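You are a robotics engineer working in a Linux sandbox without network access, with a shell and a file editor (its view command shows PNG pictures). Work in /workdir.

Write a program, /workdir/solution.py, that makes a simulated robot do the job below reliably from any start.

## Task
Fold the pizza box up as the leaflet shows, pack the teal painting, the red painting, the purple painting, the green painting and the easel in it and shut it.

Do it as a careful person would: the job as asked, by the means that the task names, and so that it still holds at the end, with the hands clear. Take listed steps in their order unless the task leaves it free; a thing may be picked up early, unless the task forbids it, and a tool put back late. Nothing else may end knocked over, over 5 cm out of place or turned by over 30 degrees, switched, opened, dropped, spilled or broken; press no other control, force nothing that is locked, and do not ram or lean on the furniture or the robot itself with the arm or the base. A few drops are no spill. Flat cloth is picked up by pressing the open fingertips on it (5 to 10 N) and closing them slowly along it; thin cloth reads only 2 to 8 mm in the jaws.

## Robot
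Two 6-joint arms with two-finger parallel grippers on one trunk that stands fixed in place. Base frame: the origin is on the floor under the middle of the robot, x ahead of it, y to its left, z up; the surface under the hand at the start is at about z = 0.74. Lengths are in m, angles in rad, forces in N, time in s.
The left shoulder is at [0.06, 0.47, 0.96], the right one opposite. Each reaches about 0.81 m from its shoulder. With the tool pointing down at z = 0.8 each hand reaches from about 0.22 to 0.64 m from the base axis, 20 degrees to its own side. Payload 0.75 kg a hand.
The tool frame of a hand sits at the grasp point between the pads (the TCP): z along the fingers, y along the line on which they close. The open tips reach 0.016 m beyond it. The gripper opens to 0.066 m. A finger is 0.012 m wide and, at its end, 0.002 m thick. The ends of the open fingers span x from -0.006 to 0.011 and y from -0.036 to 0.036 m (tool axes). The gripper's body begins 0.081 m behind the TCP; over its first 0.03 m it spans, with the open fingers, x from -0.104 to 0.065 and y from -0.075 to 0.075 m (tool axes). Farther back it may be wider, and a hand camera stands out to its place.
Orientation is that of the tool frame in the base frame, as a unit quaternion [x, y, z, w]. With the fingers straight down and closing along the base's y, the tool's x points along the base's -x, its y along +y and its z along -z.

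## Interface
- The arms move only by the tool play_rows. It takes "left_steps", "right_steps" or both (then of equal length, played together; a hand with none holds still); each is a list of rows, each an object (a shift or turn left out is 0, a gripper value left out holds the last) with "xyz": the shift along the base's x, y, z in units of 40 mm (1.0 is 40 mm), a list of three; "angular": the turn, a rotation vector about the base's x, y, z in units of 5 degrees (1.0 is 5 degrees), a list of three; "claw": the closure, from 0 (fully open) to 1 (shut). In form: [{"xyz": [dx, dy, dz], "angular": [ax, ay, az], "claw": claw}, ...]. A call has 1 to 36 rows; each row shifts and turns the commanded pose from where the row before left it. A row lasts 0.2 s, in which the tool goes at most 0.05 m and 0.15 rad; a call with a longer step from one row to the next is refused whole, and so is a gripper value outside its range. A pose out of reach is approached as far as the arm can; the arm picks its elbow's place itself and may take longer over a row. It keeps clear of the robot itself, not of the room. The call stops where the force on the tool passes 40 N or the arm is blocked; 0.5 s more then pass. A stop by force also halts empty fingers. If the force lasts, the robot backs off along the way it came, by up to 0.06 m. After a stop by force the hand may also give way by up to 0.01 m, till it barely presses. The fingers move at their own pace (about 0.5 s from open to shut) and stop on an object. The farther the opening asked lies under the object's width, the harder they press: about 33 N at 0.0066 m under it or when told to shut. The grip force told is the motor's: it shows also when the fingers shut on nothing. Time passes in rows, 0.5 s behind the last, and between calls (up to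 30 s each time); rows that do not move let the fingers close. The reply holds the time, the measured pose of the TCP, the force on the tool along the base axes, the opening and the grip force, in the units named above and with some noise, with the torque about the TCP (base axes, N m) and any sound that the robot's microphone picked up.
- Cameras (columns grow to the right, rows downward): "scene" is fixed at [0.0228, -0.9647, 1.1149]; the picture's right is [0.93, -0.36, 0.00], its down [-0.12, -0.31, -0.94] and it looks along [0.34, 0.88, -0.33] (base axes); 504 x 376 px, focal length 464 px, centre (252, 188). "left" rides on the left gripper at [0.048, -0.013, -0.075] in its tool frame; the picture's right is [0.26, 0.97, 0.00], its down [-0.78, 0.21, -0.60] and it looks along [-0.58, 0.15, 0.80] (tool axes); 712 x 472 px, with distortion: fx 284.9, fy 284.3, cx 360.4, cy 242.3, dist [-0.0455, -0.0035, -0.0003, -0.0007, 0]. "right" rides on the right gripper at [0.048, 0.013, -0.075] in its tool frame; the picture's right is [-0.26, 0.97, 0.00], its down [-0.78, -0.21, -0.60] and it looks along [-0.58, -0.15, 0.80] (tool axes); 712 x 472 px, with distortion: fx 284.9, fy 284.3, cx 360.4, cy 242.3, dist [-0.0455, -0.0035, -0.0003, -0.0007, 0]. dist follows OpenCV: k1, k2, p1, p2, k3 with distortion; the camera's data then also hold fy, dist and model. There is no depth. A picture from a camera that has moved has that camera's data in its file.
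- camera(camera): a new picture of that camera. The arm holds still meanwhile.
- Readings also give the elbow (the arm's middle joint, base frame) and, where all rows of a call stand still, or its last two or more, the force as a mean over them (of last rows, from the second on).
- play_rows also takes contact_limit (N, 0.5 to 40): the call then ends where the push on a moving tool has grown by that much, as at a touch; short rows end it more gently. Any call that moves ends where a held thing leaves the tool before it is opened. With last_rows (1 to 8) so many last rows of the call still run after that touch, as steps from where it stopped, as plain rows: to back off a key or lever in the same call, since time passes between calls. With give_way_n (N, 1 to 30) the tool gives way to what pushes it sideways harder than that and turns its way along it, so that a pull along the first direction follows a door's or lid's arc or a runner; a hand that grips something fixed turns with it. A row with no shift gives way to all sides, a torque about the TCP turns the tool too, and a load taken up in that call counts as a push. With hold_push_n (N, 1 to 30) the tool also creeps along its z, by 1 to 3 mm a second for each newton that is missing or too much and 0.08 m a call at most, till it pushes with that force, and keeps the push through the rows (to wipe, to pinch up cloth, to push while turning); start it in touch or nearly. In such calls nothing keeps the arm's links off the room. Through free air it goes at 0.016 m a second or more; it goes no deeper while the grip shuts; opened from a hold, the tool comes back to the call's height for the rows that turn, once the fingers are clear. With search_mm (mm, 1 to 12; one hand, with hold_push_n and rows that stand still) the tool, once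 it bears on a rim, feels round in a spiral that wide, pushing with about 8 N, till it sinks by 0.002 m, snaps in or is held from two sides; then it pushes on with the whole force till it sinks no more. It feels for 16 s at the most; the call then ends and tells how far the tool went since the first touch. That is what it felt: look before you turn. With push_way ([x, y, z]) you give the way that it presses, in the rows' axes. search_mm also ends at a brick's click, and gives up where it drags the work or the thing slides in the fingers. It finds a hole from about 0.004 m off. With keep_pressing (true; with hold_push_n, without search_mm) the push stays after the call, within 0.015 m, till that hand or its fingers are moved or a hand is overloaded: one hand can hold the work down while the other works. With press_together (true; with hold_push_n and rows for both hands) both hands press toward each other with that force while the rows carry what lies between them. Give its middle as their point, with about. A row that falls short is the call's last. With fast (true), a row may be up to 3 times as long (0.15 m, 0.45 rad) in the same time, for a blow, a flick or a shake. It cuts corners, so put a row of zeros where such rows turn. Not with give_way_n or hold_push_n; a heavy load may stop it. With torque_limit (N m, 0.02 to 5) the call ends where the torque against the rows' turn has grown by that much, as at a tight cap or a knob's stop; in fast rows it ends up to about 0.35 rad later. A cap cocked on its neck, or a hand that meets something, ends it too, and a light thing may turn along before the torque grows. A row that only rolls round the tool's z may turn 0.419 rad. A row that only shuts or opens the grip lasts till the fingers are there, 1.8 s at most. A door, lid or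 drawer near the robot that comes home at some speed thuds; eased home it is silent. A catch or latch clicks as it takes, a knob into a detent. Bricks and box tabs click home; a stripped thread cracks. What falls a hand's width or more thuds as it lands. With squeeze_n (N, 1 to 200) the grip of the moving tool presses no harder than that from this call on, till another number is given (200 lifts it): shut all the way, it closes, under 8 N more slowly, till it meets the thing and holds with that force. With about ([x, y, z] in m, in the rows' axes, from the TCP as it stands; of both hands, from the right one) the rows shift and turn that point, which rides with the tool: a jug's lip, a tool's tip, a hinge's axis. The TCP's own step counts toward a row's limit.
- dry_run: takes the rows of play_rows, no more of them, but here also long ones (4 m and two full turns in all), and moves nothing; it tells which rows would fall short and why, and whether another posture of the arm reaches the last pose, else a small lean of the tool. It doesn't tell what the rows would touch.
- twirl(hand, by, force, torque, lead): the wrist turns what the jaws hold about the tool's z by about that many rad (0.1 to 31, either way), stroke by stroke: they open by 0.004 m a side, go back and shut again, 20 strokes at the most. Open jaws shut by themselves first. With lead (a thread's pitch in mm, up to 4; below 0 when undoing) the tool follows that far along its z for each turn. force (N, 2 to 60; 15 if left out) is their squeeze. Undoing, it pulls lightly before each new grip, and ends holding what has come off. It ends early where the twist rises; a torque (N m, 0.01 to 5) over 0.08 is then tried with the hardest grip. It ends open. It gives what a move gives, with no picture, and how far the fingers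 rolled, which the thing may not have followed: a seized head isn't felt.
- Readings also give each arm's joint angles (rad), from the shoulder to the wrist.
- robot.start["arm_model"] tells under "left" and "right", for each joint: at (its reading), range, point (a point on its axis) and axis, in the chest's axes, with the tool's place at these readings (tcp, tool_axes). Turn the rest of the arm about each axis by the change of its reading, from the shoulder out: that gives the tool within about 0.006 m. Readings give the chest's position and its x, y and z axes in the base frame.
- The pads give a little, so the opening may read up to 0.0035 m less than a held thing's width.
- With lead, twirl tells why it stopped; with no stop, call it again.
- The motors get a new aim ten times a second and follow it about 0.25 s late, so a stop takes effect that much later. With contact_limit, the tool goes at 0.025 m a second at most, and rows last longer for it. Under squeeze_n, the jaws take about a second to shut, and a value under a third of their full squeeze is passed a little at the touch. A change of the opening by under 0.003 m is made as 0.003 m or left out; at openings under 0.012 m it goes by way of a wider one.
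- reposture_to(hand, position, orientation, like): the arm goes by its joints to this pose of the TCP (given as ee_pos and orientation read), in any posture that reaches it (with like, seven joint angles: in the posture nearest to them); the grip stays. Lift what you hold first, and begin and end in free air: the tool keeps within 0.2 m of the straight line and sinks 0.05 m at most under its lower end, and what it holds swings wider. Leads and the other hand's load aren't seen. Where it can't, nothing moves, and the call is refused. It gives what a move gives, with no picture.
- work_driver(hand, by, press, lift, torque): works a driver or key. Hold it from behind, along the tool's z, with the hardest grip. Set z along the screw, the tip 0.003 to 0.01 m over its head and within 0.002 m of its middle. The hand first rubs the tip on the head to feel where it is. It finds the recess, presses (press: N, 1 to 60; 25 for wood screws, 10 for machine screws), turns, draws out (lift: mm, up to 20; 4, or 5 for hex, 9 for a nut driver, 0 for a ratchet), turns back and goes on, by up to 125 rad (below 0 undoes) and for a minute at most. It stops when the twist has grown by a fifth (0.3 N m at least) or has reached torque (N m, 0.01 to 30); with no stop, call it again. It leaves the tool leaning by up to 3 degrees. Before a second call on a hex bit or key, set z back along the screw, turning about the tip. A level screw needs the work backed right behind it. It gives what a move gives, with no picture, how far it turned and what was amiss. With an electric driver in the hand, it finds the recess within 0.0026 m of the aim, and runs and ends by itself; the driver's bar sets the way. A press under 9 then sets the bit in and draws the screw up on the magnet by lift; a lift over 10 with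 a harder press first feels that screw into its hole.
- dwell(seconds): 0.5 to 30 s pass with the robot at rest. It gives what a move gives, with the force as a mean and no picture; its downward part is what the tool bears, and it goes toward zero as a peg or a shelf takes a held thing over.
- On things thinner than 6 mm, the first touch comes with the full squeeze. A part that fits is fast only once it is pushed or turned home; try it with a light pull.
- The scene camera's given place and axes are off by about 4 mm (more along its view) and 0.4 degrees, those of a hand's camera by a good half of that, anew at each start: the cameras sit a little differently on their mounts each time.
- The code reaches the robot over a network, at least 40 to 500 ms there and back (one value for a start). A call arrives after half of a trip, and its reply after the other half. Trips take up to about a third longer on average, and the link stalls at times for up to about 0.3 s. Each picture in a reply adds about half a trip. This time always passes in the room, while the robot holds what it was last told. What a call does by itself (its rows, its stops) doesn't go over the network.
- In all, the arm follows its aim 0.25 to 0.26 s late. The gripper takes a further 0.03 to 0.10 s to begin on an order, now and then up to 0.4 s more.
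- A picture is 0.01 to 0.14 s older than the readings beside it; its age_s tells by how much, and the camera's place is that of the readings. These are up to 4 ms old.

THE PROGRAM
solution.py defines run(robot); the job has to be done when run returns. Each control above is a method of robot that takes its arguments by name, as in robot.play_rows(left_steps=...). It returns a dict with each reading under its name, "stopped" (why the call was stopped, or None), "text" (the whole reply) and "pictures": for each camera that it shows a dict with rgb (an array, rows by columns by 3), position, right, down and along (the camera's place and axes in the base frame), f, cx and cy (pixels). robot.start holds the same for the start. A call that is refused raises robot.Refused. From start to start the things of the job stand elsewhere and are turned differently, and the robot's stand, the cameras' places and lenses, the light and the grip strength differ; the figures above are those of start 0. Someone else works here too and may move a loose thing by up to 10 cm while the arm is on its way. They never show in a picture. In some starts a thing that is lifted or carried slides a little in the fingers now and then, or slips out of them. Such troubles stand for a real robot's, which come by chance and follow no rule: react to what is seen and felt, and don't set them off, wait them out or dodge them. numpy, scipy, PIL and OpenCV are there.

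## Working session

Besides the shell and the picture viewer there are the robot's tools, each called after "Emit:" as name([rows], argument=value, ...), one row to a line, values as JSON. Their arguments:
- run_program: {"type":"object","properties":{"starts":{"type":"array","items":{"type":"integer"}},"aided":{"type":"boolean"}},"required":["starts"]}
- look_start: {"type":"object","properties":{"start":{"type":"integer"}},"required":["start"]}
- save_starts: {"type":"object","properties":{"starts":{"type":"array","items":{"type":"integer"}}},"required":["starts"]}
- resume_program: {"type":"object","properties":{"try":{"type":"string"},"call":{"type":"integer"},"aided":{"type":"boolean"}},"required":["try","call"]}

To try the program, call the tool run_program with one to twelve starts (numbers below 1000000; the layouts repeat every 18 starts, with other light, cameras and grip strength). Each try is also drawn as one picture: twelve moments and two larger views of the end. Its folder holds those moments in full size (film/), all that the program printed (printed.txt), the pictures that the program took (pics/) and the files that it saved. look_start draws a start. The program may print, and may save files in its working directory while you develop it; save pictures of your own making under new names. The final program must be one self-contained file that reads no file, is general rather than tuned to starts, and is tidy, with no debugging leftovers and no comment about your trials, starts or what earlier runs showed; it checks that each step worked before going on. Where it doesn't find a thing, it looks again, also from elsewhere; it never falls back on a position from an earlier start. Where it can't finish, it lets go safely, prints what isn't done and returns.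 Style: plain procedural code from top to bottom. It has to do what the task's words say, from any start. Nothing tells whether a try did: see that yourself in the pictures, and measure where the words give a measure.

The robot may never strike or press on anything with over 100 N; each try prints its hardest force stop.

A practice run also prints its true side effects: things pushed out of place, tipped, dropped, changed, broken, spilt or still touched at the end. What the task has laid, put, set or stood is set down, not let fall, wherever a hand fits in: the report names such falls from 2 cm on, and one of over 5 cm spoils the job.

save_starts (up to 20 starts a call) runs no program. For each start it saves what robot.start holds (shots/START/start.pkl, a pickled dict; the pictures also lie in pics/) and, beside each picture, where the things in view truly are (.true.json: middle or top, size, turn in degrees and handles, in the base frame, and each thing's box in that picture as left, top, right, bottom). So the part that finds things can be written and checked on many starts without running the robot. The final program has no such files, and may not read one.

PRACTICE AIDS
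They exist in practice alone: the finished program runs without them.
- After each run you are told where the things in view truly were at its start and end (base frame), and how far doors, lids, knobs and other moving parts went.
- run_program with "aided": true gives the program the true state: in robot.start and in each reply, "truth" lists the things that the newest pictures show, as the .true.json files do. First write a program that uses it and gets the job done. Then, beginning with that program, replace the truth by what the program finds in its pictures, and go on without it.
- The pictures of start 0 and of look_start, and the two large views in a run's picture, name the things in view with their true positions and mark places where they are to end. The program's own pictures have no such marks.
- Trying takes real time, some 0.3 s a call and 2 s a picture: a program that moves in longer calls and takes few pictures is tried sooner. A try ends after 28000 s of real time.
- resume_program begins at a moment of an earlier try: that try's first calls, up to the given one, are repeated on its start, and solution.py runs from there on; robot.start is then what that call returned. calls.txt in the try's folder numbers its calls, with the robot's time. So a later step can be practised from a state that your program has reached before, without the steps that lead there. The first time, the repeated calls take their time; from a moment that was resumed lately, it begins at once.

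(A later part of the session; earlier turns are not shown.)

```bash
cd /workdir; cat src/a_core.py
```

```text
"""Fold a pizza box from its flat blank, pack four paintings and an easel in it, and shut it."""
from types import SimpleNamespace

import cv2
import numpy as np
from scipy.ndimage import map_coordinates
from scipy.optimize import least_squares
from scipy.spatial.transform import Rotation

HANDS = ("left", "right")
JOINTS = [0, 1, 3, 4, 5, 6]     # the third of the seven listed joints is a dummy
TABLE = 0.74
TIP = 0.0152                    # the fingertips lie this far beyond the TCP
JAW = 0.066
EX, EY, EZ = np.eye(3)
DOWN = np.diag([-1.0, 1.0, -1.0])
BODY_X = 0.178                  # the hands have to stay ahead of the robot's body
HULL = np.array([[0, 78, -72], [0, -78, -72], [0, 78, -96], [0, -78, -96], [60, 0, -75], [-104, 0, -120], [0, 0, 15]]) / 1000


class Failed(Exception):
    """A step could not be done."""


# ---------------------------------------------------------------- rotations

def turn(axis, angle):
    """Rotation matrix about a unit axis (angle in rad)."""
    x, y, z = axis
    c, s = np.cos(angle), np.sin(angle)
    k = 1 - c
    return np.array([[c + x * x * k, x * y * k - z * s, x * z * k + y * s],
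                     [y * x * k + z * s, c + y * y * k, y * z * k - x * s],
                     [z * x * k - y * s, z * y * k + x * s, c + z * z * k]])


def deg(axis, angle):
    return turn(axis, np.radians(angle))


def from_vec(vec):
    angle = np.linalg.norm(vec)
    return turn(np.asarray(vec) / angle, angle) if angle > 1e-12 else np.eye(3)


def to_vec(rot):
    vec = 0.5 * np.array([rot[2, 1] - rot[1, 2], rot[0, 2] - rot[2, 0], rot[1, 0] - rot[0, 1]])
    sine, cosine = np.linalg.norm(vec), 0.5 * (np.trace(rot) - 1)
    if cosine < -0.9:
        return Rotation.from_matrix(rot).as_rotvec()
    return vec * (np.arctan2(sine, cosine) / sine) if sine > 1e-12 else vec


def nearest_rotation(matrix):
    u, _, vt = np.linalg.svd(matrix)
    return u @ vt


def unit(vec):
    return np.asarray(vec, float) / np.linalg.norm(vec)


def mm(*values):
    return np.array(values, float) / 1000


# ---------------------------------------------------------------- arm model

# The tool rests short of its command: per joint by friction (against the last motion) and by sag.
# Parameters: command offset (6), friction (6), sag per N m (4), friction per N m (2).
LAG_GUESS = 1e-3 * np.array([0, 0, 0, 0, 0, 0, 2.4, 4, 8.3, 2.2, 3.6, 2.6, -2.1, -2.4, -11, -6, 1.25, -0.55])
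LAG_SPREAD = 1e-3 * np.array([4, 4, 4, 10, 10, 10, 1, 2.5, 2.5, 1, 1.5, 1, 0.4, 0.6, 3, 2, 0.3, 0.3])
# The readings are off by joint zeros (6) and flex per N m (2); the camera by its mount (3 + 3).
FLAW_GUESS = np.r_[np.zeros(6), -0.0008, -0.0014, np.zeros(6)]
FLAW_SPREAD = np.r_[0.01, 0.015, 0.015, 0.04, 0.04, 0.05, 0.0006, 0.001, [0.002] * 3, [0.004] * 3]
STIFFNESS = np.array([290, 290, 260, 60, 65, 45.0])     # N m / rad


def make_arm(start, hand):
    model = start["arm_model"][hand]
    chest, origin = np.array(start["chest axes"]).T, np.array(start["chest position"])
    axes = np.array(model["axis"])[JOINTS] @ chest.T
    arm = SimpleNamespace(
        hand=hand, at=np.array(model["at"])[JOINTS], limits=np.array(model["range"])[JOINTS],
        points=np.array(model["point"])[JOINTS] @ chest.T + origin,
        axes=axes / np.linalg.norm(axes, axis=1)[:, None], tcp=chest @ model["tcp"] + origin,
        tool=nearest_rotation(chest @ np.array(model["tool_axes"]).T),
        flaw=FLAW_GUESS.copy(), lag=LAG_GUESS.copy(), lag_cov=np.diag(LAG_SPREAD ** 2), side=np.zeros(6),
        aim=None, anchor=None)
    read_arm(arm, start)
    arm.command = command_for(arm, arm.q)
    arm.claw = 1 - arm.opening / JAW
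    return arm


def chain(arm, q):
    """TCP position and rotation, and each joint's point and axis, at these joint angles."""
    rot, shift, points, axes = np.eye(3), np.zeros(3), [], []
    for point, axis, angle in zip(arm.points, arm.axes, q - arm.at):
        points.append(rot @ point + shift)
        axes.append(rot @ axis)
        rot = rot @ turn(axis, angle)
        shift = points[-1] - rot @ point
    return rot @ arm.tcp + shift, rot @ arm.tool, np.array(points), np.array(axes)


def jacobian(pos, points, axes):
    return np.vstack([np.cross(axes, pos - points).T, axes.T])


def solve_joints(arm, pos, rot, q):
    """Joint angles near q for a pose, and what is left of the pose error."""
    for _ in range(50):
        p, r, points, axes = chain(arm, q)
        error = np.r_[pos - p, to_vec(rot @ r.T)]
        if np.abs(error).max() < 2e-5:
            break
        jac = jacobian(p, points, axes)
        step = np.linalg.solve(jac.T @ jac + 1e-5 * np.eye(6), jac.T @ error)
        q = np.clip(q + step * min(1, 0.3 / np.abs(step).max()), *arm.limits.T)
    return q, np.abs(error).max()


def weight_torques(arm, q):
    pos, rot, points, axes = chain(arm, q)
    torques = np.zeros(6)
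    for count, centre, mass in ((2, (points[1] + points[2]) / 2, 0.8), (3, (points[2] + points[4]) / 2, 0.9),
                                (6, pos - 0.13 * rot[:, 2], 1.0)):
        lever = centre - points[:count]
        torques[:count] += 9.81 * mass * (axes[:count, 1] * lever[:, 0] - axes[:count, 0] * lever[:, 1])
    return torques


def joint_error(flaw, torques):
    """True joint angles less the read ones."""
    return flaw[:6] + np.r_[0, flaw[6:8] * (torques[1:3] - [7.0, 4.0]), 0, 0, 0]


def read_arm(arm, reply):
    hand = arm.hand
    arm.read = np.array(reply[hand + "_ee_pos"]), Rotation.from_quat(reply[hand + "_orientation"]).as_matrix()
    arm.q = solve_joints(arm, *arm.read, np.array(reply[hand + "_joint angles"])[JOINTS])[0]
    arm.opening = reply[hand + "_opening"]
    arm.force = np.array(reply[hand + "_ft_force"])


def true_joints(arm):
    return arm.q + joint_error(arm.flaw, weight_torques(arm, arm.q))


def true_pose(arm):
    return chain(arm, true_joints(arm))[:2]


def lag_terms(arm, q):
    """Matrix from the lag parameters to the command's lead over the pose (position, rotation)."""
    pos, rot, points, axes = chain(arm, q)
    jac, torques = jacobian(pos, points, axes), weight_torques(arm, q)
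    offset = np.eye(6)
    offset[3:, 3:] = rot
    return pos, rot, jac, np.hstack([offset, jac * arm.side, (jac * torques)[:, 1:5],
                                     (jac * arm.side * np.abs(torques))[:, 1:3]])


def command_for(arm, q, wrench=np.zeros(6)):
    pos, rot, jac, terms = lag_terms(arm, q)
    lead = terms @ arm.lag + jac @ (jac.T @ wrench / STIFFNESS)
    return pos + lead[:3], from_vec(lead[3:]) @ rot


def learn_lag(arm):
    """Kalman update of the lag model from a move that ended in free air."""
    pos, rot, _, terms = lag_terms(arm, arm.q)
    lead = np.r_[arm.command[0] - pos, to_vec(arm.command[1] @ rot.T)]
    cov = arm.lag_cov + np.diag(np.r_[[0.0005] * 3, [0.001] * 3, np.zeros(12)] ** 2)
    spread = terms @ cov @ terms.T + np.diag(np.r_[[0.0006] * 3, [0.0025] * 3] ** 2)
    surprise = lead - terms @ arm.lag
    if surprise @ np.linalg.solve(spread, surprise) > 60:
        cov = cov + np.diag(np.r_[surprise[:3], [np.linalg.norm(surprise[3:])] * 3, np.zeros(12)] ** 2)
        spread = terms @ cov @ terms.T + np.diag(np.r_[[0.0006] * 3, [0.0025] * 3] ** 2)
    gain = cov @ terms.T @ np.linalg.inv(spread)
    arm.lag = arm.lag + gain @ surprise
    arm.lag_cov = cov - gain @ terms @ cov


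# ---------------------------------------------------------------- motion

def take_reply(job, reply):
    job.reply = reply
    for arm in job.arms.values():
        read_arm(arm, reply)
    return reply


def pose(pos, rot, opening=None, wrench=np.zeros(6)):
    """A point of a path: true TCP pose, jaw opening, and the force and torque that the tool is to exert."""
    return SimpleNamespace(pos=np.array(pos, float), rot=rot, opening=opening, wrench=wrench)


def commands_along(arm, path):
    """Commanded poses that make the true tool follow a path, with friction and sag allowed for."""
    q_true, anchor, commands = true_joints(arm), arm.anchor if arm.aim else arm.q, []
    for point in path:
        q_true, miss = solve_joints(arm, point.pos, point.rot, q_true)
        if miss > 0.003:
            raise Failed("the %s arm cannot reach %s" % (arm.hand, np.round(point.pos, 3)))
        q = q_true - joint_error(arm.flaw, weight_torques(arm, q_true))
        reverse = (q - anchor) * arm.side < -0.0015
        onward = ((q - anchor) * arm.side > 0) | ((arm.side == 0) & (np.abs(q - anchor) > 0.0015))
        arm.side = np.where(reverse | onward, np.sign(q - anchor), arm.side)
        anchor = np.where(reverse | onward, q, anchor)
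        commands.append((*command_for(arm, q, point.wrench), point.opening))
    arm.aim, arm.anchor = path[-1], anchor
    return commands


def play(job, paths, free=True, **options):
    """Plays one path per hand, a row per point. free: the tools end touching nothing stiff."""
    count = max(len(path) for path in paths.values())
    commands = {hand: commands_along(job.arms[hand], path + path[-1:] * (count - len(path)))
                for hand, path in paths.items()}
    rows = {hand: [] for hand in paths}
    for index in range(count):
        steps = {}
        for hand in paths:
            arm, (pos, rot, opening) = job.arms[hand], commands[hand][index]
            claw = arm.claw if opening is None else float(np.clip(1 - opening / JAW, 0, 1))
            steps[hand] = pos - arm.command[0], to_vec(rot @ arm.command[1].T), claw
            arm.command, arm.claw = (pos, rot), claw
        parts = 1 + int(max(max(np.linalg.norm(s) / 0.048, np.linalg.norm(t) / 0.145) for s, t, _ in steps.values()))
        for hand, (shift, spin, claw) in steps.items():
            rows[hand] += [{"xyz": (shift / 0.04 / parts).tolist(),
                            "angular": (np.degrees(spin) / 5 / parts).tolist(), "claw": claw}] * parts
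    total = len(rows[next(iter(rows))])
    for first in range(0, total, 36):
        steps = {hand + "_steps": hand_rows[first:first + 36] for hand, hand_rows in rows.items()}
        reply = take_reply(job, job.robot.play_rows(**steps, **options))
        if reply["stopped"]:
            for hand in paths:
                arm = job.arms[hand]
                arm.side, arm.aim = np.zeros(6), None
                arm.command, arm.claw = command_for(arm, arm.q), 1 - arm.opening / JAW
                arm.lag_cov[:6, :6] += np.diag(LAG_SPREAD[:6] ** 2)
            return False
    if free:
        for hand in paths:
            learn_lag(job.arms[hand])
            job.arms[hand].aim = None
    return True


def between(a, b, step, ease=False):
    """Points from a (left out) to b, at most step metres or 6 * step rad apart."""
    spin = to_vec(b.rot @ a.rot.T)
    size = max(np.linalg.norm(b.pos - a.pos) / step, np.linalg.norm(spin) / min(6 * step, 0.13),
               np.linalg.norm(b.wrench[:3] - a.wrench[:3]) / (1500 * step))
    jaws = a.opening is not None and b.opening is not None
    if jaws:
        size = max(size, abs(b.opening - a.opening) / (2 * step))
    shares = list(np.linspace(0, 1, int(size) + 2)[1:])
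    if ease and size > 1:
        shares[-1:] = [1 - 0.4 * shares[0], 1 - 0.1 * shares[0], 1]
    return [pose(a.pos + t * (b.pos - a.pos), from_vec(t * spin) @ a.rot,
                 a.opening + t * (b.opening - a.opening) if jaws else b.opening, a.wrench + t * (b.wrench - a.wrench))
            for t in shares]


def path_through(job, hand, points, step, start=None):
    last, path = start or job.arms[hand].aim or pose(*true_pose(job.arms[hand])), []
    for index, point in enumerate(points):
        path += between(last, point, step, ease=index == len(points) - 1 and step > 0.008)
        last = point
    return path


def move(job, hand, *points, step=0.025, free=True, start=None, **options):
    """Straight moves through the given points."""
    return play(job, {hand: path_through(job, hand, points, step, start)}, free, **options)


def settle(job, hand, point, tolerance=0.0008):
    """Corrects what is left of the position error in free air."""
    for _ in range(3):
        if np.linalg.norm(true_pose(job.arms[hand])[0] - point.pos) < tolerance:
            break
        play(job, {hand: [point] * 2})


def swing(job, hand, point, like=None):
    """A long move through free air, straight in the joints so that the wrist never flips."""
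    arm = job.arms[hand]
    q0 = true_joints(arm)
    q1, miss = solve_joints(arm, point.pos, point.rot, posture_for(arm, point.pos, point.rot) if like is None else like)
    if miss > 0.003:
        raise Failed("the %s arm cannot reach %s" % (hand, np.round(point.pos, 3)))
    count = 2 + int(max(np.abs(q1 - q0).max() / 0.11, np.linalg.norm(point.pos - chain(arm, q0)[0]) / 0.03))
    shares = list(np.linspace(0, 1, count + 1)[1:-1]) + [1 - 0.4 / count, 1 - 0.1 / count, 1]
    return play(job, {hand: [pose(*chain(arm, q0 + t * (q1 - q0))[:2], point.opening) for t in shares]})


def posture_for(arm, pos, rot):
    """A first guess of the joints for a pose: elbow up, wrist bent down."""
    wrist = pos - 0.2 * rot[:, 2] - arm.points[1]
    q = np.array([np.arctan2(wrist[1], wrist[0]) * arm.axes[0, 2], 0.4, 1.4, 0.0, 1.2, 0.0])
    reached = chain(arm, q)[1]
    lean = np.cross(reached[:, 2], rot[:, 2])
    spin = to_vec(rot @ (from_vec(lean) @ reached).T)
    q[5] = np.clip(spin @ rot[:, 2] * np.sign(chain(arm, q)[3][5] @ reached[:, 2]), -3, 3)
    return q


def reachable(arm, point, margin=0.05):
    """Joints for a pose if the arm gets there well inside its limits and off its singular postures."""
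    q, miss = solve_joints(arm, point.pos, point.rot, posture_for(arm, point.pos, point.rot))
    inside = np.all(q > arm.limits[:, 0] + margin) and np.all(q < arm.limits[:, 1] - margin)
    return q if miss < 0.001 and inside and q[2] > 0.5 and q[4] > 0.2 else None


def ease_of(arm, points):
    """The least room (rad) to a joint limit, a singular posture or the robot's body along a path; below 0: no way."""
    q, room = posture_for(arm, points[0].pos, points[0].rot), 0.5
    for point in points[:1] + [p for a, b in zip(points, points[1:]) for p in between(a, b, 0.03)]:
        q, miss = solve_joints(arm, point.pos, point.rot, q)
        if miss > 0.001:
            return -1 - miss
        gap = (point.pos + HULL @ point.rot.T)[:, 0].min() - BODY_X
        room = min(room, (q - arm.limits[:, 0]).min(), (arm.limits[:, 1] - q).min(), q[2] - 0.4, abs(q[4]) - 0.15, 20 * gap)
    return room
```

```bash
cd /workdir; cat src/b_box.py src/c_survey.py
```

```text
# ---------------------------------------------------------------- the box

# Box frame: origin on the table under the middle of the floor, y toward the slotted front wall, z up.
# Each panel: parent, a point of its crease, the crease's axis, its outline in the flat blank (mm),
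# and which edges of the outline are cut. "far" is +x, "near" is -x.
CARD = 0.003


def make_panels():
    def whole(half):
        return half + [(-x, y) for x, y in half[::-1]]

    panels = {
        "floor": (None, (0, 0), (1, 0), whole([(96.5, -91.5), (96.5, 91.5)]), ()),
        "front": ("floor", (0, 91.5), (1, 0), whole([(98, 91.5), (98, 139.6)]), (0, 2)),
        "top": ("front", (0, 139.6), (1, 0), whole([(93.8, 139.6), (93.8, 146.3)]), (0, 2)),
        "inner": ("top", (0, 146.3), (1, 0), whole([(93.8, 146.3), (91.1, 192.6), (70, 192.6), (69, 195.6),
                                                    (36, 195.6), (35, 192.6)]), tuple(range(11))),
        "back": ("floor", (0, -91.5), (-1, 0), whole([(96.5, -139.6), (96.5, -91.5)]), (0, 2)),
        "lid": ("back", (0, -139.6), (-1, 0), whole([(93.3, -313.6), (93.3, -139.6)]), ()),
        "flap": ("lid", (0, -313.6), (-1, 0), whole([(76, -354.3), (87.8, -313.6)]), (0, 2, 3))}
    for sign, name in ((1, "far"), (-1, "near")):
        for part, parent, point, axis, outline, cut in (
                ("side", "floor", (96.5, 0), (0, -sign), [(96.5, -88.2), (144.7, -88.2), (144.7, 88.2), (96.5, 88.2)], (1,)),
                ("front ear", name + " side", (0, 88.2), (1, 0),
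                 [(99.1, 88.2), (142.8, 88.2), (142.8, 128.3), (132.9, 148.2), (99.1, 148.2)], (1, 2, 3, 4)),
                ("back ear", name + " side", (0, -88.2), (-1, 0),
                 [(99.4, -88.2), (142.9, -88.2), (142.9, -124.2), (133, -144), (99.4, -144)], (1, 2, 3, 4)),
                ("wing", "lid", (93.3, 0), (0, -sign), [(93.3, -306.9), (132.5, -291.7), (132.5, -190.3), (120, -166.9),
                                                        (110, -154.5), (101, -148.6), (93.3, -146.6)], (0, 1, 2, 3, 4, 5))):
            panels[name + " " + part] = (parent, (sign * point[0], point[1]), axis,
                                         [(sign * x, y) for x, y in outline], cut)
    made = {}
    for name, (parent, point, axis, outline, cut) in panels.items():
        outline = np.array(outline, float) / 1000
        along = np.roll(outline, -1, axis=0) - outline
        sense = np.sign(np.sum(outline[:, 0] * along[:, 1] - outline[:, 1] * along[:, 0]))
        outward = sense * np.c_[along[:, 1], -along[:, 0]] / np.linalg.norm(along, axis=1)[:, None]
        made[name] = SimpleNamespace(parent=parent, pivot=np.r_[mm(*point), CARD / 2], axis=np.r_[axis, 0.0],
                                     outline=outline, outward=outward, cut=cut)
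    return made


PANELS = make_panels()
CREASES = [name for name in PANELS if name != "floor"]


def box_frame(place):
    """Rotation and origin of the box frame for a place (x, y, yaw)."""
    return turn(EZ, place[2]), np.r_[place[:2], TABLE]


def panel_frames(place, folds):
    """For each panel the rotation and shift that take flat-blank points to the base frame (folds in degrees)."""
    frames = {"floor": box_frame(place)}
    for name in CREASES:
        panel = PANELS[name]
        rot, shift = frames[panel.parent]
        folded = rot @ deg(panel.axis, folds[name])
        frames[name] = folded, shift + (rot - folded) @ panel.pivot
    return frames


def edge_samples(name, edges, spacing):
    """Points along edges of a panel's outline, and the outward direction at each."""
    panel, points, outward = PANELS[name], [np.zeros((0, 2))], [np.zeros((0, 2))]
    for index in edges:
        a, b = panel.outline[index], panel.outline[(index + 1) % len(panel.outline)]
        count = int(np.linalg.norm(b - a) / spacing)
        if count >= 2:
            points.append(a + (np.arange(count)[:, None] + 1) / (count + 1) * (b - a))
            outward.append(np.tile(panel.outward[index], (count, 1)))
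    return np.vstack(points), np.vstack(outward)


def blank_outline():
    """Samples of the flat blank's outer outline (the narrow slits left out)."""
    parts = [edge_samples(name, panel.cut[:-1] if "ear" in name else panel.cut, 0.004)
             for name, panel in PANELS.items() if name not in ("front", "top", "back")]
    return np.vstack([part[0] for part in parts]), np.vstack([part[1] for part in parts])


# ---------------------------------------------------------------- pictures

def project(view, points, rot=None, pos=None):
    """Pixels of base-frame points, and whether each lies within the lens's field."""
    local = (points - (view.pos if pos is None else pos)) @ (view.rot if rot is None else rot)
    depth = np.maximum(local[..., 2], 1e-4)
    x, y = local[..., 0] / depth, local[..., 1] / depth
    k1, k2, p1, p2, k3 = view.dist
    r2 = np.minimum(x * x + y * y, 3.6)
    gain = 1 + r2 * (k1 + r2 * (k2 + r2 * k3))
    u = (x * gain + 2 * p1 * x * y + p2 * (r2 + 2 * x * x)) * view.lens[0, 0] + view.lens[0, 2]
    v = (y * gain + p1 * (r2 + 2 * y * y) + 2 * p2 * x * y) * view.lens[1, 1] + view.lens[1, 2]
    height, width = view.rgb.shape[:2]
    seen = (local[..., 2] > 0.01) & (r2 < 3.5) & (u > 0) & (v > 0) & (u < width - 1) & (v < height - 1)
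    return np.stack([u, v], axis=-1), seen


def sample(image, pixels, outside=np.nan):
    return map_coordinates(image, [pixels[..., 1], pixels[..., 0]], order=1, cval=outside)


def camera_pose(arm, view, flaw):
    """Where a hand's camera truly was, for given flaws of the arm."""
    pos, rot = chain(arm, view.q + joint_error(flaw, view.torques))[:2]
    return rot @ from_vec(flaw[11:14]) @ view.mount[0], pos + rot @ (view.mount[1] + flaw[8:11])


def make_view(job, camera, picture):
    rgb = np.asarray(picture["rgb"])[..., :3]
    smooth = cv2.GaussianBlur(rgb.astype(np.float32), (0, 0), 0.7)
    total = smooth.sum(axis=2)
    view = SimpleNamespace(
        camera=camera, rgb=rgb, smooth=smooth, light=total / 3, warmth=(smooth[..., 0] - smooth[..., 2]) / (total + 30),
        lens=np.array([[picture["f"], 0, picture["cx"]], [0, picture.get("fy", picture["f"]), picture["cy"]], [0, 0, 1]]),
        dist=np.array(picture.get("dist", [0] * 5), float), pos=np.array(picture["position"], float),
        rot=nearest_rotation(np.array([picture["right"], picture["down"], picture["along"]], float).T))
    black = (view.light < 75) & (view.warmth < 0.06)
    view.hidden = cv2.dilate(cv2.morphologyEx(black.astype(np.uint8), cv2.MORPH_OPEN, np.ones((5, 5))),
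                             np.ones((5, 5))).astype(np.float32)
    if camera in job.arms:
        arm = job.arms[camera]
        view.q, view.torques = arm.q.copy(), weight_torques(arm, arm.q)
        view.mount = arm.read[1].T @ view.rot, arm.read[1].T @ (view.pos - arm.read[0])
        view.rot, view.pos = camera_pose(arm, view, arm.flaw)
    return view


def look(job, camera):
    return make_view(job, camera, job.robot.camera(camera=camera)["pictures"][camera])


def top_down(view, image, xs, ys, height):
    """An image resampled on a level plane: rows along the base's x, columns along its y."""
    grid = np.stack([*np.meshgrid(xs, ys, indexing="ij"), np.full((len(xs), len(ys)), height)], axis=-1)
    pixels, seen = project(view, grid)
    pixels = pixels.astype(np.float32)
    seen &= cv2.remap(view.hidden, pixels[..., 0], pixels[..., 1], cv2.INTER_LINEAR) < 0.5
    return cv2.remap(image, pixels[..., 0], pixels[..., 1], cv2.INTER_LINEAR), seen


def search_blank(views):
    """Coarse place of the flat blank: its shape is matched against the brown areas on the table."""
    cell = 0.006
    xs, ys = np.arange(-0.25, 1.05, cell), np.arange(-1.1, 0.75, cell)
    votes = np.zeros((len(xs), len(ys)), np.float32)
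    for view in views:
        warmth, seen = top_down(view, view.warmth, xs, ys, TABLE)
        seen &= np.hypot(*np.meshgrid(xs - view.pos[0], ys - view.pos[1], indexing="ij")) < 0.55
        if seen.sum() > 500:
            low, high = np.percentile(warmth[seen], [10, 90])
            votes += seen * np.clip((warmth - (low + high) / 2) / 0.03, -1, 1)
    votes, best = np.clip(votes, -1, 1), (-np.inf, None)
    for yaw in np.radians(np.arange(-180, 180, 5)):
        shape = np.zeros((141, 141), np.uint8)
        for panel in PANELS.values():
            corners = panel.outline @ turn(EZ, yaw)[:2, :2].T / cell + 70
            cv2.fillPoly(shape, [np.round(corners[:, ::-1]).astype(np.int32)], 1)
        template = 2.0 * shape - cv2.dilate(shape, np.ones((11, 11)))
        score = cv2.matchTemplate(votes, template.astype(np.float32), cv2.TM_CCORR)
        row, column = np.unravel_index(score.argmax(), score.shape)
        if score.max() > best[0]:
            best = score.max(), np.array([xs[row + 70], ys[column + 70], yaw])
    return best[1]


def find_edges(view, pixels, normals, reach):
    """Along each normal, the offset of the strongest step from card to table, and whether there is one."""
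    offsets = np.arange(-reach - 2, reach + 2.01, 0.5)
    line = pixels[:, None] + offsets[None, :, None] * normals[:, None]
    profile = np.where(sample(view.hidden, line, 1) > 0, np.nan, sample(view.warmth, line))
    drop, offsets = np.nan_to_num(profile[:, :-4] - profile[:, 4:]), offsets[2:-2]
    peak = np.clip((drop * (1 - 0.3 * np.abs(offsets) / reach)).argmax(axis=1), 1, len(offsets) - 2)
    before, at, after = (drop[np.arange(len(peak)), peak + shift] for shift in (-1, 0, 1))
    fine = 0.5 * np.clip(0.5 * (before - after) / np.minimum(before - 2 * at + after, -1e-9), -1, 1)
    return offsets[peak] + fine, (at > 0.025) & (before > 0) & (after > 0)


def edge_normals(view, points, along, outward, rot=None, pos=None):
    """Pixels of edge points, unit normals of the edges in the picture (outward), and which are in view."""
    pixels, seen = project(view, points, rot, pos)
    tangent = project(view, points + 0.001 * along, rot, pos)[0] - pixels
    normals = np.c_[tangent[:, 1], -tangent[:, 0]] / (np.linalg.norm(tangent, axis=1)[:, None] + 1e-9)
    facing = ((project(view, points + 0.001 * outward, rot, pos)[0] - pixels) * normals).sum(axis=1)
    return pixels, normals * np.where(facing < 0, -1, 1)[:, None], seen


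def register_blank(view, place, reaches, nudge=(0, 0, 0)):
    """Fits the camera's pose to the flat blank's outline; returns the matched edges and their share."""
    flat, flat_out = blank_outline()
    box_rot, box_pos = box_frame(place)
    outward = np.c_[flat_out, np.zeros(len(flat))] @ box_rot.T
    rot, pos = from_vec(nudge) @ view.rot, view.pos
    for reach in reaches:
        facing = ((pos - box_pos - np.c_[flat, np.zeros(len(flat))] @ box_rot.T) * outward).sum(axis=1) > 0
        local = np.c_[flat, np.where(facing, 0, CARD)]
        points = local @ box_rot.T + box_pos
        pixels, normals, seen = edge_normals(view, points, np.cross(EZ, outward), outward, rot, pos)
        seen &= sample(view.hidden, pixels, 1) == 0
        offsets, found = find_edges(view, pixels, normals, reach)
        found &= seen
        target = (pixels + offsets[:, None] * normals)[found]

        def misses(x):
            r, p = from_vec(x[:3]) @ rot, pos + x[3:]
            edges = ((project(view, points[found], r, p)[0] - target) * normals[found]).sum(axis=1)
            return np.r_[edges, (p - view.pos) * reach / 0.06, to_vec(r @ view.rot.T) * reach / 0.3]

        fit = least_squares(misses, np.zeros(6), loss="cauchy", f_scale=reach / 4, x_scale=[1, 1, 1, 0.3, 0.3, 0.3],
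                            max_nfev=12)
        rot, pos = from_vec(fit.x[:3]) @ rot, pos + fit.x[3:]
    good = np.abs(fit.fun[:-6]) < 1.0
    return SimpleNamespace(view=view, local=local[found][good], target=target[good], normals=normals[found][good],
                           count=good.sum(), share=good.sum() / max(seen.sum(), 1))


def match_blank(view, place, sure):
    """register_blank from several first guesses; None if the outline is not there."""
    best = register_blank(view, place, (12, 8, 5, 3) if sure else (40, 30, 20, 12, 8, 5, 3))
    for nudge in np.vstack([np.zeros(3), 0.07 * np.eye(3), -0.07 * np.eye(3)]):
        if best.share > 0.75:
            break
        other = register_blank(view, place, (40, 30, 20, 12, 8, 5, 3), nudge)
        best = other if other.count > best.count else best
    return best if best.share > 0.55 and best.count > 50 else None


def fit_flaws(job):
    """Joint zeros, flex and camera mounts of both arms, and the blank's places, from all matched outlines."""
    arms = [job.arms[hand] for hand in HANDS]
    first = np.r_[arms[0].flaw, arms[1].flaw, np.ravel(job.places)]

    def misses(x):
        flaws, rows = dict(zip(HANDS, x[:28].reshape(2, 14))), []
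        for index, match in job.matches:
            view, (box_rot, box_pos) = match.view, box_frame(x[28:].reshape(-1, 3)[index])
            rot, pos = camera_pose(job.arms[view.camera], view, flaws[view.camera])
            pixels = project(view, match.local @ box_rot.T + box_pos, rot, pos)[0]
            rows.append(((pixels - match.target) * match.normals).sum(axis=1) * np.sqrt(12 / match.count))
        return np.concatenate(rows + [(flaw - FLAW_GUESS) / FLAW_SPREAD for flaw in flaws.values()]
                              + [(x[28:] - first[28:]) / 0.1])

    x = least_squares(misses, first, x_scale=np.r_[FLAW_SPREAD, FLAW_SPREAD, [0.01] * (len(first) - 28)], max_nfev=10).x
    arms[0].flaw, arms[1].flaw = x[:14], x[14:28]
    job.places = list(x[28:].reshape(-1, 3))
    job.place = job.places[-1]


# ---------------------------------------------------------------- finding the blank, calibrating

def make_job(robot):
    job = SimpleNamespace(robot=robot, reply=robot.start, arms={hand: make_arm(robot.start, hand) for hand in HANDS},
                          folds=dict.fromkeys(CREASES, 0.0), matches=[], places=[], place=None)
    return job


def in_box(job, *coordinates):
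    """Base-frame point for box coordinates in mm."""
    rot, origin = box_frame(job.place)
    return origin + rot @ mm(*coordinates)


def viewpoint(target, distance, heading, pitch, opening=0.0, roll=0.0):
    """A pose whose camera sees the target above the fingertips. The tool is turned by heading about the
    vertical; at pitch 0 it points down, above 0 it points toward where the camera looks."""
    rot = deg(EZ, heading) @ deg(EY, -pitch) @ deg(EX, roll) @ DOWN
    return pose(target - rot @ (distance * unit([-0.3, 0, 0.95]) + [0.048, 0, -0.075]), rot, opening)


def park(job, hand):
    side = 1 if hand == "left" else -1
    swing(job, hand, pose([0.33, side * 0.42, 1.02], DOWN))


def calibrate_from(job, hand, point):
    """Takes one picture of the flat blank for the calibration."""
    if reachable(job.arms[hand], point) is None:
        return False
    swing(job, hand, point)
    match = match_blank(look(job, hand), job.place, sure=sum(m.view.camera == hand for _, m in job.matches) >= 3)
    if match:
        job.matches.append((len(job.places) - 1, match))
        fit_flaws(job)
    return match is not None


def survey(job):
    """Finds the blank, and with it as the pattern finds how the right arm's readings are off."""
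    park(job, "left")
    views = []
    for x, y in ((0.36, -0.28), (0.36, -0.12), (0.36, -0.45), (0.44, -0.28)):
        swing(job, "right", pose([x, y, 1.0], deg(EY, 12) @ DOWN, 0.0))
        views.append(look(job, "right"))
        job.place = search_blank(views)
        match = match_blank(views[-1], job.place, sure=False)
        if match and match.count > 150:
            break
    else:
        raise Failed("the flat box was not found")
    job.places, job.matches = [job.place], [(0, match)]
    fit_flaws(job)
    good = 0
    for x, y, distance, heading, pitch, roll in (
            (0, -40, 0.30, 60, 0, 0), (0, 60, 0.24, 100, 15, 0), (0, 100, 0.22, 40, 10, 20), (0, 80, 0.22, 0, 25, 0),
            (0, 20, 0.24, -20, -15, -20), (0, -120, 0.24, -80, 10, 0), (0, -220, 0.22, -120, -10, 0),
            (0, -200, 0.24, -30, 10, 20), (0, 0, 0.26, 150, -15, 0)):
        good += calibrate_from(job, "right", viewpoint(in_box(job, x, y, 0), distance, heading, pitch, roll=roll))
    if good < 4:
        raise Failed("the flat box could not be measured")
```

```bash
cd /workdir; cat src/e_fold.py src/dev.py; cat mk.sh last.sh; cat dev/x12.py; cat dev/x10.py
```

```text
# ---------------------------------------------------------------- folding flaps

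WIDTHS = {"side": 0.0482, "wing": 0.0392, "flap": 0.0407, "top": 0.053, "front": 0.053}


def width_of(name):
    return WIDTHS[name.split()[-1]]


def crease_frame(job, name, along):
    """At a point of a crease (along: mm in the flat blank): the point on the card's inner face, the direction
    out toward the panel as if it were not folded, and the parent's inner normal."""
    panel = PANELS[name]
    rot, shift = panel_frames(job.place, job.folds)[panel.parent]
    point = panel.pivot + np.abs(panel.axis) * along / 1000 + [0, 0, CARD / 2]
    return rot @ point + shift, rot @ np.cross(EZ, panel.axis), rot[:, 2]


def across(out, up, lean, sign, pitch=0.0):
    """Tool rotation with the jaws closing along out (the tool's y times sign), the hand leaning inward by lean
    and along the crease by pitch."""
    rot = np.column_stack([np.cross(sign * out, -up), sign * out, -up])
    return deg(np.cross(out, up), lean) @ rot @ deg(EY, pitch)


def by_finger(point, rot, finger, opening, force=np.zeros(3)):
    """The pose that puts the inner edge of a fingertip (finger: +1 or -1 along the tool's y) at a point,
    where it pushes with a force."""
    lowest = 0.004 - 0.005 * np.clip(rot[2, 0] / 0.1, -1, 1)
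    lever = rot @ [lowest, finger * opening / 2, TIP]
    return pose(point - lever, rot, opening, np.r_[force, np.cross(lever, force)])


def shut(path):
    return [pose(point.pos, point.rot, 0.0, point.wrench) for point in path]


def bend_for(rest):
    """How far a crease has to be bent to come to rest at an angle."""
    return rest / 0.66 + 11


def jaw_for(width, inset, angle, lean):
    """The opening at which the outer finger holds a flap at an angle, the inner one standing inset from the crease."""
    angle, lean = np.radians([angle, lean])
    edge = np.array([inset + width * np.cos(angle) + CARD / 2 * np.sin(angle),
                     width * np.sin(angle) - CARD / 2 * (1 + np.cos(angle))])
    by_edge = edge @ [np.cos(lean), np.sin(lean)] - 0.087 * max(edge @ [-np.sin(lean), np.cos(lean)], 0)
    if angle - lean < 1:
        return by_edge
    return max(by_edge, (CARD / 2 * (1 + np.cos(angle)) + inset * np.sin(angle)) / np.sin(angle - lean))


def stance(job, name, along, inset, hold):
    """Poses of the right hand with one fingertip on the flap's parent and the other beyond the flap."""
    (crease, out, up), (sign, pitch) = crease_frame(job, name, along), hold

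    def at(lean, opening, press=0.0, push=0.0, height=0.0):
        return by_finger(crease - inset * out + height * up, across(out, up, lean, sign, pitch), -sign, opening,
                         -press * up - push * out)
    return at


def best_hold(job, name, paths_for):
    """The way round of the jaws and the pitch of the hand that leave the right arm most room."""
    options = []
    for pitch in (0, -10, 10, -20, 20, -30, 30):
        for sign in (1, -1):
            room = ease_of(job.arms["right"], paths_for((sign, pitch)))
            options.append((min(room, 0.25) - abs(pitch) / 300 + room / 100, room, sign, pitch))
        if max(options)[0] > 0.25:
            break
    if max(options)[1] < 0:
        raise Failed("the %s is out of reach" % name)
    return max(options)[2:]


def lift_stroke(job, name, along, width, angle, hold):
    """Presses one fingertip on the parent, grips the flap's edge with the other and rolls the hand inward."""
    arm, flat, lean = job.arms["right"], angle < 10, 36
    inset = min(JAW - 0.005 - jaw_for(width, 0, angle, 0), 0.014 if flat else 0.024)
    at, opening = stance(job, name, along, inset, hold), min(jaw_for(width, inset, angle, 0) + 0.006, JAW)
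    first, press, push, squeeze = (-2.7, 18, 6, 13) if flat else (0, 14, 3, 9)
    above = at(first, opening, height=0.005)
    move(job, "right", at(first, opening, height=0.012 + width * np.sin(np.radians(angle))), above, step=0.012)
    settle(job, "right", above)
    move(job, "right", at(first, opening), at(first, opening, press), step=0.004, free=False)
    play(job, {"right": shut([at(first, opening - 0.005, press, push)] * 3)}, free=False, squeeze_n=squeeze)
    if flat: say2(job, "squeeze")
    opening = arm.opening
    play(job, {"right": shut([at(k, opening * (1 - 0.003 * k * (not flat)), press - 0.1 * k, push)
                              for k in np.linspace(first, lean, 12)[1:]])}, free=False)
    say2(job, "roll")
    held = arm.opening
    play(job, {"right": shut([at(k, held, 10, push) for k in np.linspace(lean, 17, 5)[1:]])}, free=False)
    opening = min(jaw_for(width, inset, max(angle, 15), 0) + 0.006, JAW)
    held = arm.opening
    move(job, "right", at(16, held + 0.002, 7, push), at(9, max(opening, held), 7), at(0, opening, 5), at(0, opening),
         at(0, opening, height=width + 0.025), start=at(17, held, 7, push), step=0.008)


def hook_stroke(job, name, along, width, angle, goal, hold):
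    """With one fingertip on the parent, the other pulls the standing flap over to the goal angle."""
    lean = 38
    inset = min(JAW - 0.005 - jaw_for(width, 0, angle, 0), width)
    at, opening = stance(job, name, along, inset, hold), min(jaw_for(width, inset, angle, 0) + 0.006, JAW)
    above = at(0, opening, height=0.005)
    move(job, "right", at(0, opening, height=0.012 + width), above, step=0.012, squeeze_n=200)
    settle(job, "right", above)
    stages = [(lean * min(1.6 * t, 1), angle + t * (goal - angle), t) for t in np.linspace(0, 1, 21)[1:]]
    path = [at(k, min(jaw_for(width, inset, bent, k), JAW), 12 + 10 * t ** 3, 5 * t) for k, bent, t in stages]
    play(job, {"right": [at(0, opening), at(0, opening, 6), at(0, opening, 12)] + path}, free=False)
    say2(job, "hook %.0f op %.1f" % (goal, path[-1].opening * 1e3))
    path = [at(k, min(jaw_for(width, inset, bent, k), JAW), 8, 3) for k, bent, t in stages[::-1]]
    play(job, {"right": path[:1] + path[::2] + [at(0, opening, 5), at(0, opening)]}, free=False)
    move(job, "right", at(0, opening, height=width + 0.025))


def raise_flap(job, name, along, target):
    """Lifts a flap in strokes, and over-bends it, until it rests at the target angle."""
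    width = width_of(name)

    def trial(hold):
        near, far = stance(job, name, along, 0.012, hold), stance(job, name, along, width, hold)
        return [near(0, JAW, height=0.08), near(0, JAW), near(36, 0.05)] + [far(38, 0.025)] * (target > 55)

    hold, goal = best_hold(job, name, trial), 0
    print("--", name, hold)
    swing(job, "right", stance(job, name, along, 0.012, hold)(0, JAW, height=0.09))
    for _ in range(10):
        locate(job, "right", name)
        angle = job.folds[name]
        print("   rest %.0f" % angle)
        if angle > target - 1.5:
            return
        if _ and angle < last + 0.5: raise Failed("no progress")
        last = angle
        if angle < 52:
            lift_stroke(job, name, along, width, angle, hold)
        else:
            goal = goal + min(target - angle, 6) / 0.66 if goal else bend_for(target)
            hook_stroke(job, name, along, width, angle, goal, hold)
    raise Failed("the %s did not stay up" % name)


def on_panel(job, name, along, angle, reach, hold, opening, press=0.0):
    """The pose with the jaws on either face of a flap at an angle, the fingertips reach from the crease."""
    crease, out, up = crease_frame(job, name, along)
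    rot = across(out, up, angle - 90, *hold)
    radial = reach * (np.cos(np.radians(angle)) * out + np.sin(np.radians(angle)) * up)
    lever = rot @ [0.004, 0, TIP]
    return pose(crease - up * CARD / 2 + radial - lever, rot, opening, np.r_[-press * EZ, np.cross(lever - radial, -press * EZ)])


def moved(job, place):
    """The job as it would be with the box at another place."""
    return SimpleNamespace(**{**vars(job), "place": np.array(place, float)})


def slide_box(job, x, y):
    """Presses the shut fingers on the box's floor and slides it without turning it."""
    def at(point, press=0.0):
        return by_finger(point, DOWN, 0, 0.0, -press * EZ)
    here, there = in_box(job, 0, 0, 3), np.array([x, y, TABLE + CARD])
    swing(job, "right", at(here + 0.08 * EZ))
    move(job, "right", at(here + 0.006 * EZ))
    move(job, "right", at(here), at(here, 10), at(there, 10), at(there), step=0.008, free=False)
    move(job, "right", at(there + 0.08 * EZ))
    job.place = np.r_[x, y, job.place[2]]


def carry_box(job, name, along, place):
    """Takes the box by a standing flap and slides it to a place (x, y, yaw)."""
    width, angle = width_of(name), np.clip(job.folds[name], 75, 95)
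    stops = [moved(job, job.place + t * (place - job.place)) for t in np.linspace(0, 1, 5)]

    def at(stop, hold, opening, reach=width - 0.02):
        return on_panel(stop, name, along, angle, reach, hold, opening)

    hold = best_hold(job, name, lambda hold: [at(job, hold, 0, width + 0.02)] + [at(stop, hold, 0) for stop in stops])
    swing(job, "right", at(job, hold, 0.045, width + 0.03))
    move(job, "right", at(job, hold, 0.045), step=0.012)
    play(job, {"right": [at(job, hold, 0.0)] * 4}, free=False, squeeze_n=25)
    move(job, "right", *[at(stop, hold, 0.0) for stop in stops[1:]], step=0.01, free=False)
    move(job, "right", at(stops[-1], hold, 0.04), at(stops[-1], hold, 0.04, width + 0.03), step=0.01)
    job.place = np.array(place, float)


# ---------------------------------------------------------------- dev helpers
import pickle, base64, time
np.set_printoptions(suppress=True, precision=1, linewidth=220)
NAMES = {"front wall": "front", "wall top": "top", "inner wall": "inner", "back wall": "back", "lid": "lid", "lid flap": "flap"}
for _a, _b in (("left", "far"), ("right", "near")):
    for _c, _d in (("side", "side"), ("front ear", "front ear"), ("back ear", "back ear"), ("lid wing", "wing")):
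        NAMES[_a + " " + _c] = _b + " " + _d
DEV = SimpleNamespace(calls=0, log=[], truth={}, fresh={}, views=[], job=None)

def note_truth(reply):
    if "truth" in reply:
        DEV.fresh = {t["name"]: t for t in reply["truth"]}
        DEV.truth.update(DEV.fresh)

def true_place():
    b = DEV.truth["pizza box"]
    return np.r_[b["centre"][:2], np.radians(b["yaw"] % 360 - 180)]

def true_folds():
    return {NAMES[n[10:]]: t["now"] for n, t in DEV.fresh.items() if "now" in t}

def tstr():
    if "pizza box" not in DEV.truth: return ""
    b = DEV.truth["pizza box"]
    sh = lambda n: "".join(w[0] for w in n.split()) if " " in n else n
    return "box %.0f %.0f %.0f yaw %.0f tilt %s | " % (*(np.array(b["centre"]) * 1e3), b["yaw"] % 360 - 180, b["tilt"]) + " ".join("%s=%.0f" % (sh(n), v) for n, v in sorted(true_folds().items()) if abs(v) > 0.5)

def wrap(robot):
    def mk(name):
        def call(**kw):
            r = getattr(robot, name)(**kw)
            DEV.calls += 1
            note_truth(r)
            if r.get("stopped"): print("  STOP", DEV.calls, r["stopped"][:150])
            for line in r["text"].split("\n"):
                if name != "dry_run" and ("sound" in line or "hear" in line or "short" in line): print("  TXT", DEV.calls, line[:200])
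            DEV.log.append((DEV.calls, name, {k: v for k, v in r.items() if k not in ("pictures", "text", "truth")},
                            {h: (a.command, a.side.copy(), a.lag.copy()) for h, a in DEV.job.arms.items()} if DEV.job else None))
            return r
        return call
    note_truth(robot.start)
    return SimpleNamespace(start=robot.start, Refused=robot.Refused, **{n: mk(n) for n in ("play_rows", "camera", "dwell", "dry_run", "reposture_to")})

def checkpoint(job, name):
    d = {k: v for k, v in vars(job).items() if k not in ("robot", "reply", "matches")}
    pickle.dump((d, DEV.calls, DEV.truth), open("ck_%s.pkl" % name, "wb"))
    print("CHECKPOINT", name, "call", DEV.calls, "t %.0f" % job.reply["time_s"], tstr())

def restore(robot):
    d, DEV.calls, tr = pickle.loads(base64.b64decode(CK))
    DEV.truth = {**tr, **DEV.truth}
    job = SimpleNamespace(**d, robot=robot, matches=[])
    if "left_ee_pos" in robot.start: take_reply(job, robot.start)
    DEV.job = job
    for a in job.arms.values():
        if not hasattr(a, "aim"): a.aim = a.anchor = None
    return job

DEV.cks = {}
def auto_ck(job):
    DEV.cks[DEV.calls] = pickle.dumps(({k: v for k, v in vars(job).items() if k not in ("robot", "reply", "matches", "views")}, DEV.calls, DEV.truth))
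_play = play
def play(job, *a, **k):
    DEV.job = job
    r = _play(job, *a, **k); auto_ck(job)
    return r

def dump():
    pickle.dump(DEV.cks, open("cks.pkl", "wb"))
    pickle.dump(DEV.log, open("log.pkl", "wb"))
    pickle.dump(DEV.views, open("views.pkl", "wb"))

def tipbox(job, hand):
    p, r = true_pose(job.arms[hand]); R, t = box_frame(job.place)
    return R.T @ (p + TIP * r[:, 2] - t) * 1e3

def say(job, tag, hand="right"):
    a = job.arms[hand]
    print(DEV.calls, tag, "tip", tipbox(job, hand), "op %.1f" % (a.opening * 1e3), "F", box_frame(job.place)[0].T @ a.force, tstr())

_look = look
def look(job, camera):
    v = _look(job, camera); auto_ck(job)
    DEV.views.append(dict(call=DEV.calls, camera=camera, rgb=v.rgb, lens=v.lens, dist=v.dist, pos=v.pos, rot=v.rot, truth=dict(DEV.truth), fresh=list(DEV.fresh),
                          place=getattr(job, "place", None), folds=dict(getattr(job, "folds", {})), hands={h: (*true_pose(a), a.opening) for h, a in job.arms.items()}))
    return v

def relocate_flat(job, h, target=(0,0,0)):
    v = look(job, h); m = match_blank(v, job.place, sure=True)
    def f(x):
        R, t = box_frame(x); return ((project(v, m.local @ R.T + t)[0] - m.target) * m.normals).sum(axis=1)
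    job.place = least_squares(f, job.place, x_scale=[1, 1, 5]).x
def leanof(job,h,out,up):
    r=true_pose(job.arms[h])[1]; return np.degrees(np.arctan2(r[:,2]@out,-r[:,2]@up))
def tips(job,h):
    p, r = true_pose(job.arms[h]); R, t = box_frame(job.place); o=job.arms[h].opening
    return [R.T @ (p + r@[TIP_X,s*o/2,TIP] - t) * 1e3 for s in (-1,1)]
def say2(job,tag,h='right'):
    a=job.arms[h]; t=tips(job,h)
    print(DEV.calls, tag, t[0], t[1], "op %.1f gf %.1f" % (a.opening * 1e3, job.reply[h+'_finger_force']), "F", box_frame(job.place)[0].T @ a.force, tstr().replace('tilt 0 ',''))

def run(robot):
    try: experiment(restore(wrap(robot)) if CK else make_job(wrap(robot)))
    except Failed as e: print("FAILED", e)
    finally: dump()

def true_state(job):
    folds = dict(job.folds); folds.update({NAMES[n[10:]]: t["now"] for n, t in DEV.truth.items() if "now" in t})
    seen = [("floor" if n == "pizza box" else NAMES[n[10:]], t["centre"]) for n, t in DEV.fresh.items() if n == "pizza box" or "now" in t]
    def f(x):
        fr = panel_frames(x, folds)
        return np.r_[np.concatenate([(fr[n][0] @ np.r_[(PANELS[n].outline.min(0) + PANELS[n].outline.max(0)) / 2, 0.0015] + fr[n][1])[:2] - c[:2] for n, c in seen] + [[]]), (x - true_place()) * [0.3, 0.3, 0.03]]
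    return least_squares(f, true_place()).x, folds
def set_gauge(job):
    job.gauge = true_state(job)[0], np.array(job.place)
def gauged(job):
    (t0, c0), (t, folds) = job.gauge, true_state(job)
    return np.r_[c0[:2] + turn(EZ, c0[2] - t0[2])[:2, :2] @ (t[:2] - t0[:2]), t[2] + c0[2] - t0[2]], folds
def locate(job, hand, *a, **k):
    look(job, hand); job.place, job.folds = gauged(job); DEV.views[-1]["true"] = job.place, dict(job.folds); auto_ck(job)
def say2(job,tag,h='right'):
    a=job.arms[h]; p, r = true_pose(a); R, t = box_frame(gauged(job)[0])
    t=[R.T @ (p + r@[TIP_X,s*a.opening/2,TIP] - t) * 1e3 for s in (-1,1)]
    f=lambda v: " ".join("%.0f" % x for x in v[:2]) + " %.1f" % v[2]
    print(DEV.calls, tag, "[%s][%s] op%.0f gf%.0f F[%.0f %.0f %.0f]" % (f(t[0]), f(t[1]), a.opening * 1e3, job.reply[h+'_finger_force'], *(R.T @ a.force)), tstr().replace('tilt 0 ','').replace('box ',''))
TIP_X=0.004
#!/bin/bash
# usage: mk.sh exp.py [checkpoint.pkl | runfolder call]
cd /workdir
{ cat src/[a-c]_*.py; cat src/[e-y]_*.py 2>/dev/null; cat src/dev.py
if [ -n "$3" ]; then python3 -c "
import pickle,base64
print('CK = %r' % base64.b64encode(pickle.load(open('runs/$2/cks.pkl','rb'))[$3]).decode())"
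elif [ -n "$2" ]; then echo "CK = '$(base64 -w0 $2)'"; else echo "CK = None"; fi
cat $1; } > solution.py
python3 -m py_compile solution.py
#!/bin/bash
d=$(ls -d /workdir/runs/* | tail -1); echo $d; head -${1:-14} $d/printed.txt | cut -c1-${2:-160}
def test(job,name,hold,first,press,push,squeeze,width=0.0482,along=0):
    h='right'; arm=job.arms[h]; inset=0.0138
    swing(job,h,stance(job,name,along,inset,hold)(0,JAW,height=0.07)); locate(job,h)
    at=stance(job,name,along,inset,hold); print('--',name,hold,first,press,push,squeeze,'start %.0f'%job.folds[name])
    above=at(first,JAW,height=0.005); move(job,h,above,step=0.012); settle(job,h,above)
    move(job,h,at(first,JAW),at(first,JAW,press),step=0.004,free=False); say2(job,'down')
    play(job,{h:shut([at(first,JAW-0.005,press,push)]*4)},free=False,squeeze_n=squeeze); say2(job,'sq')
    op=arm.opening; last=first
    for l in (4,10,18):
        play(job,{h:shut([at(k,op,press,push) for k in np.linspace(last,l,3)[1:]])},free=False); say2(job,'l%d'%l); last=l
        if arm.opening<op-0.008: break
    play(job,{h:shut([at(k,op,15,push) for k in np.linspace(last,first,5)[1:]])},free=False)
    move(job,h,at(0,JAW,5),at(0,JAW),at(0,JAW,height=0.06),step=0.008)
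def experiment(job):
    look(job,'right'); set_gauge(job)
    def at(point, press=0.0,push=np.zeros(3)): return by_finger(point, DOWN, 0, 0.0, -press * EZ+push)
    here,there=in_box(job,0,0,3),np.array([0.38,-0.30,0.743]); push=7*unit(there-here)
    swing(job,'right',at(here+0.05*EZ)); move(job,'right',at(here+0.006*EZ))
    move(job,'right',at(here),at(here,15),at(here,15,push),at(there,15,push),step=0.008,free=False); say2(job,'slid')
    move(job,'right',at(there),at(there+0.06*EZ),step=0.01); locate(job,'right'); print(job.place*1e3)
    for a in (((-1,0),-2.0,22,0,12),((-1,0),-2.0,22,5,12),((1,0),-2.0,22,5,14),((-1,15),-2.0,22,5,12)):
        test(job,'far side',*a)
def experiment(job):
    if job.place is None: survey(job)
    if not hasattr(job,'gauge'): look(job,'right'); set_gauge(job)
    slide_box(job,0.38,-0.32); locate(job,'right'); print(job.place*1e3)
    raise_flap(job,'far side',0,50)
    carry_box(job,'far side',0,np.array([0.39,-0.32,-0.08])); locate(job,'right'); print(job.place*1e3)
    raise_flap(job,'far side',0,89)
    carry_box(job,'far side',0,np.array([0.39,-0.32,-0.08])); locate(job,'right'); print(job.place*1e3)
    raise_flap(job,'near side',0,89)
```

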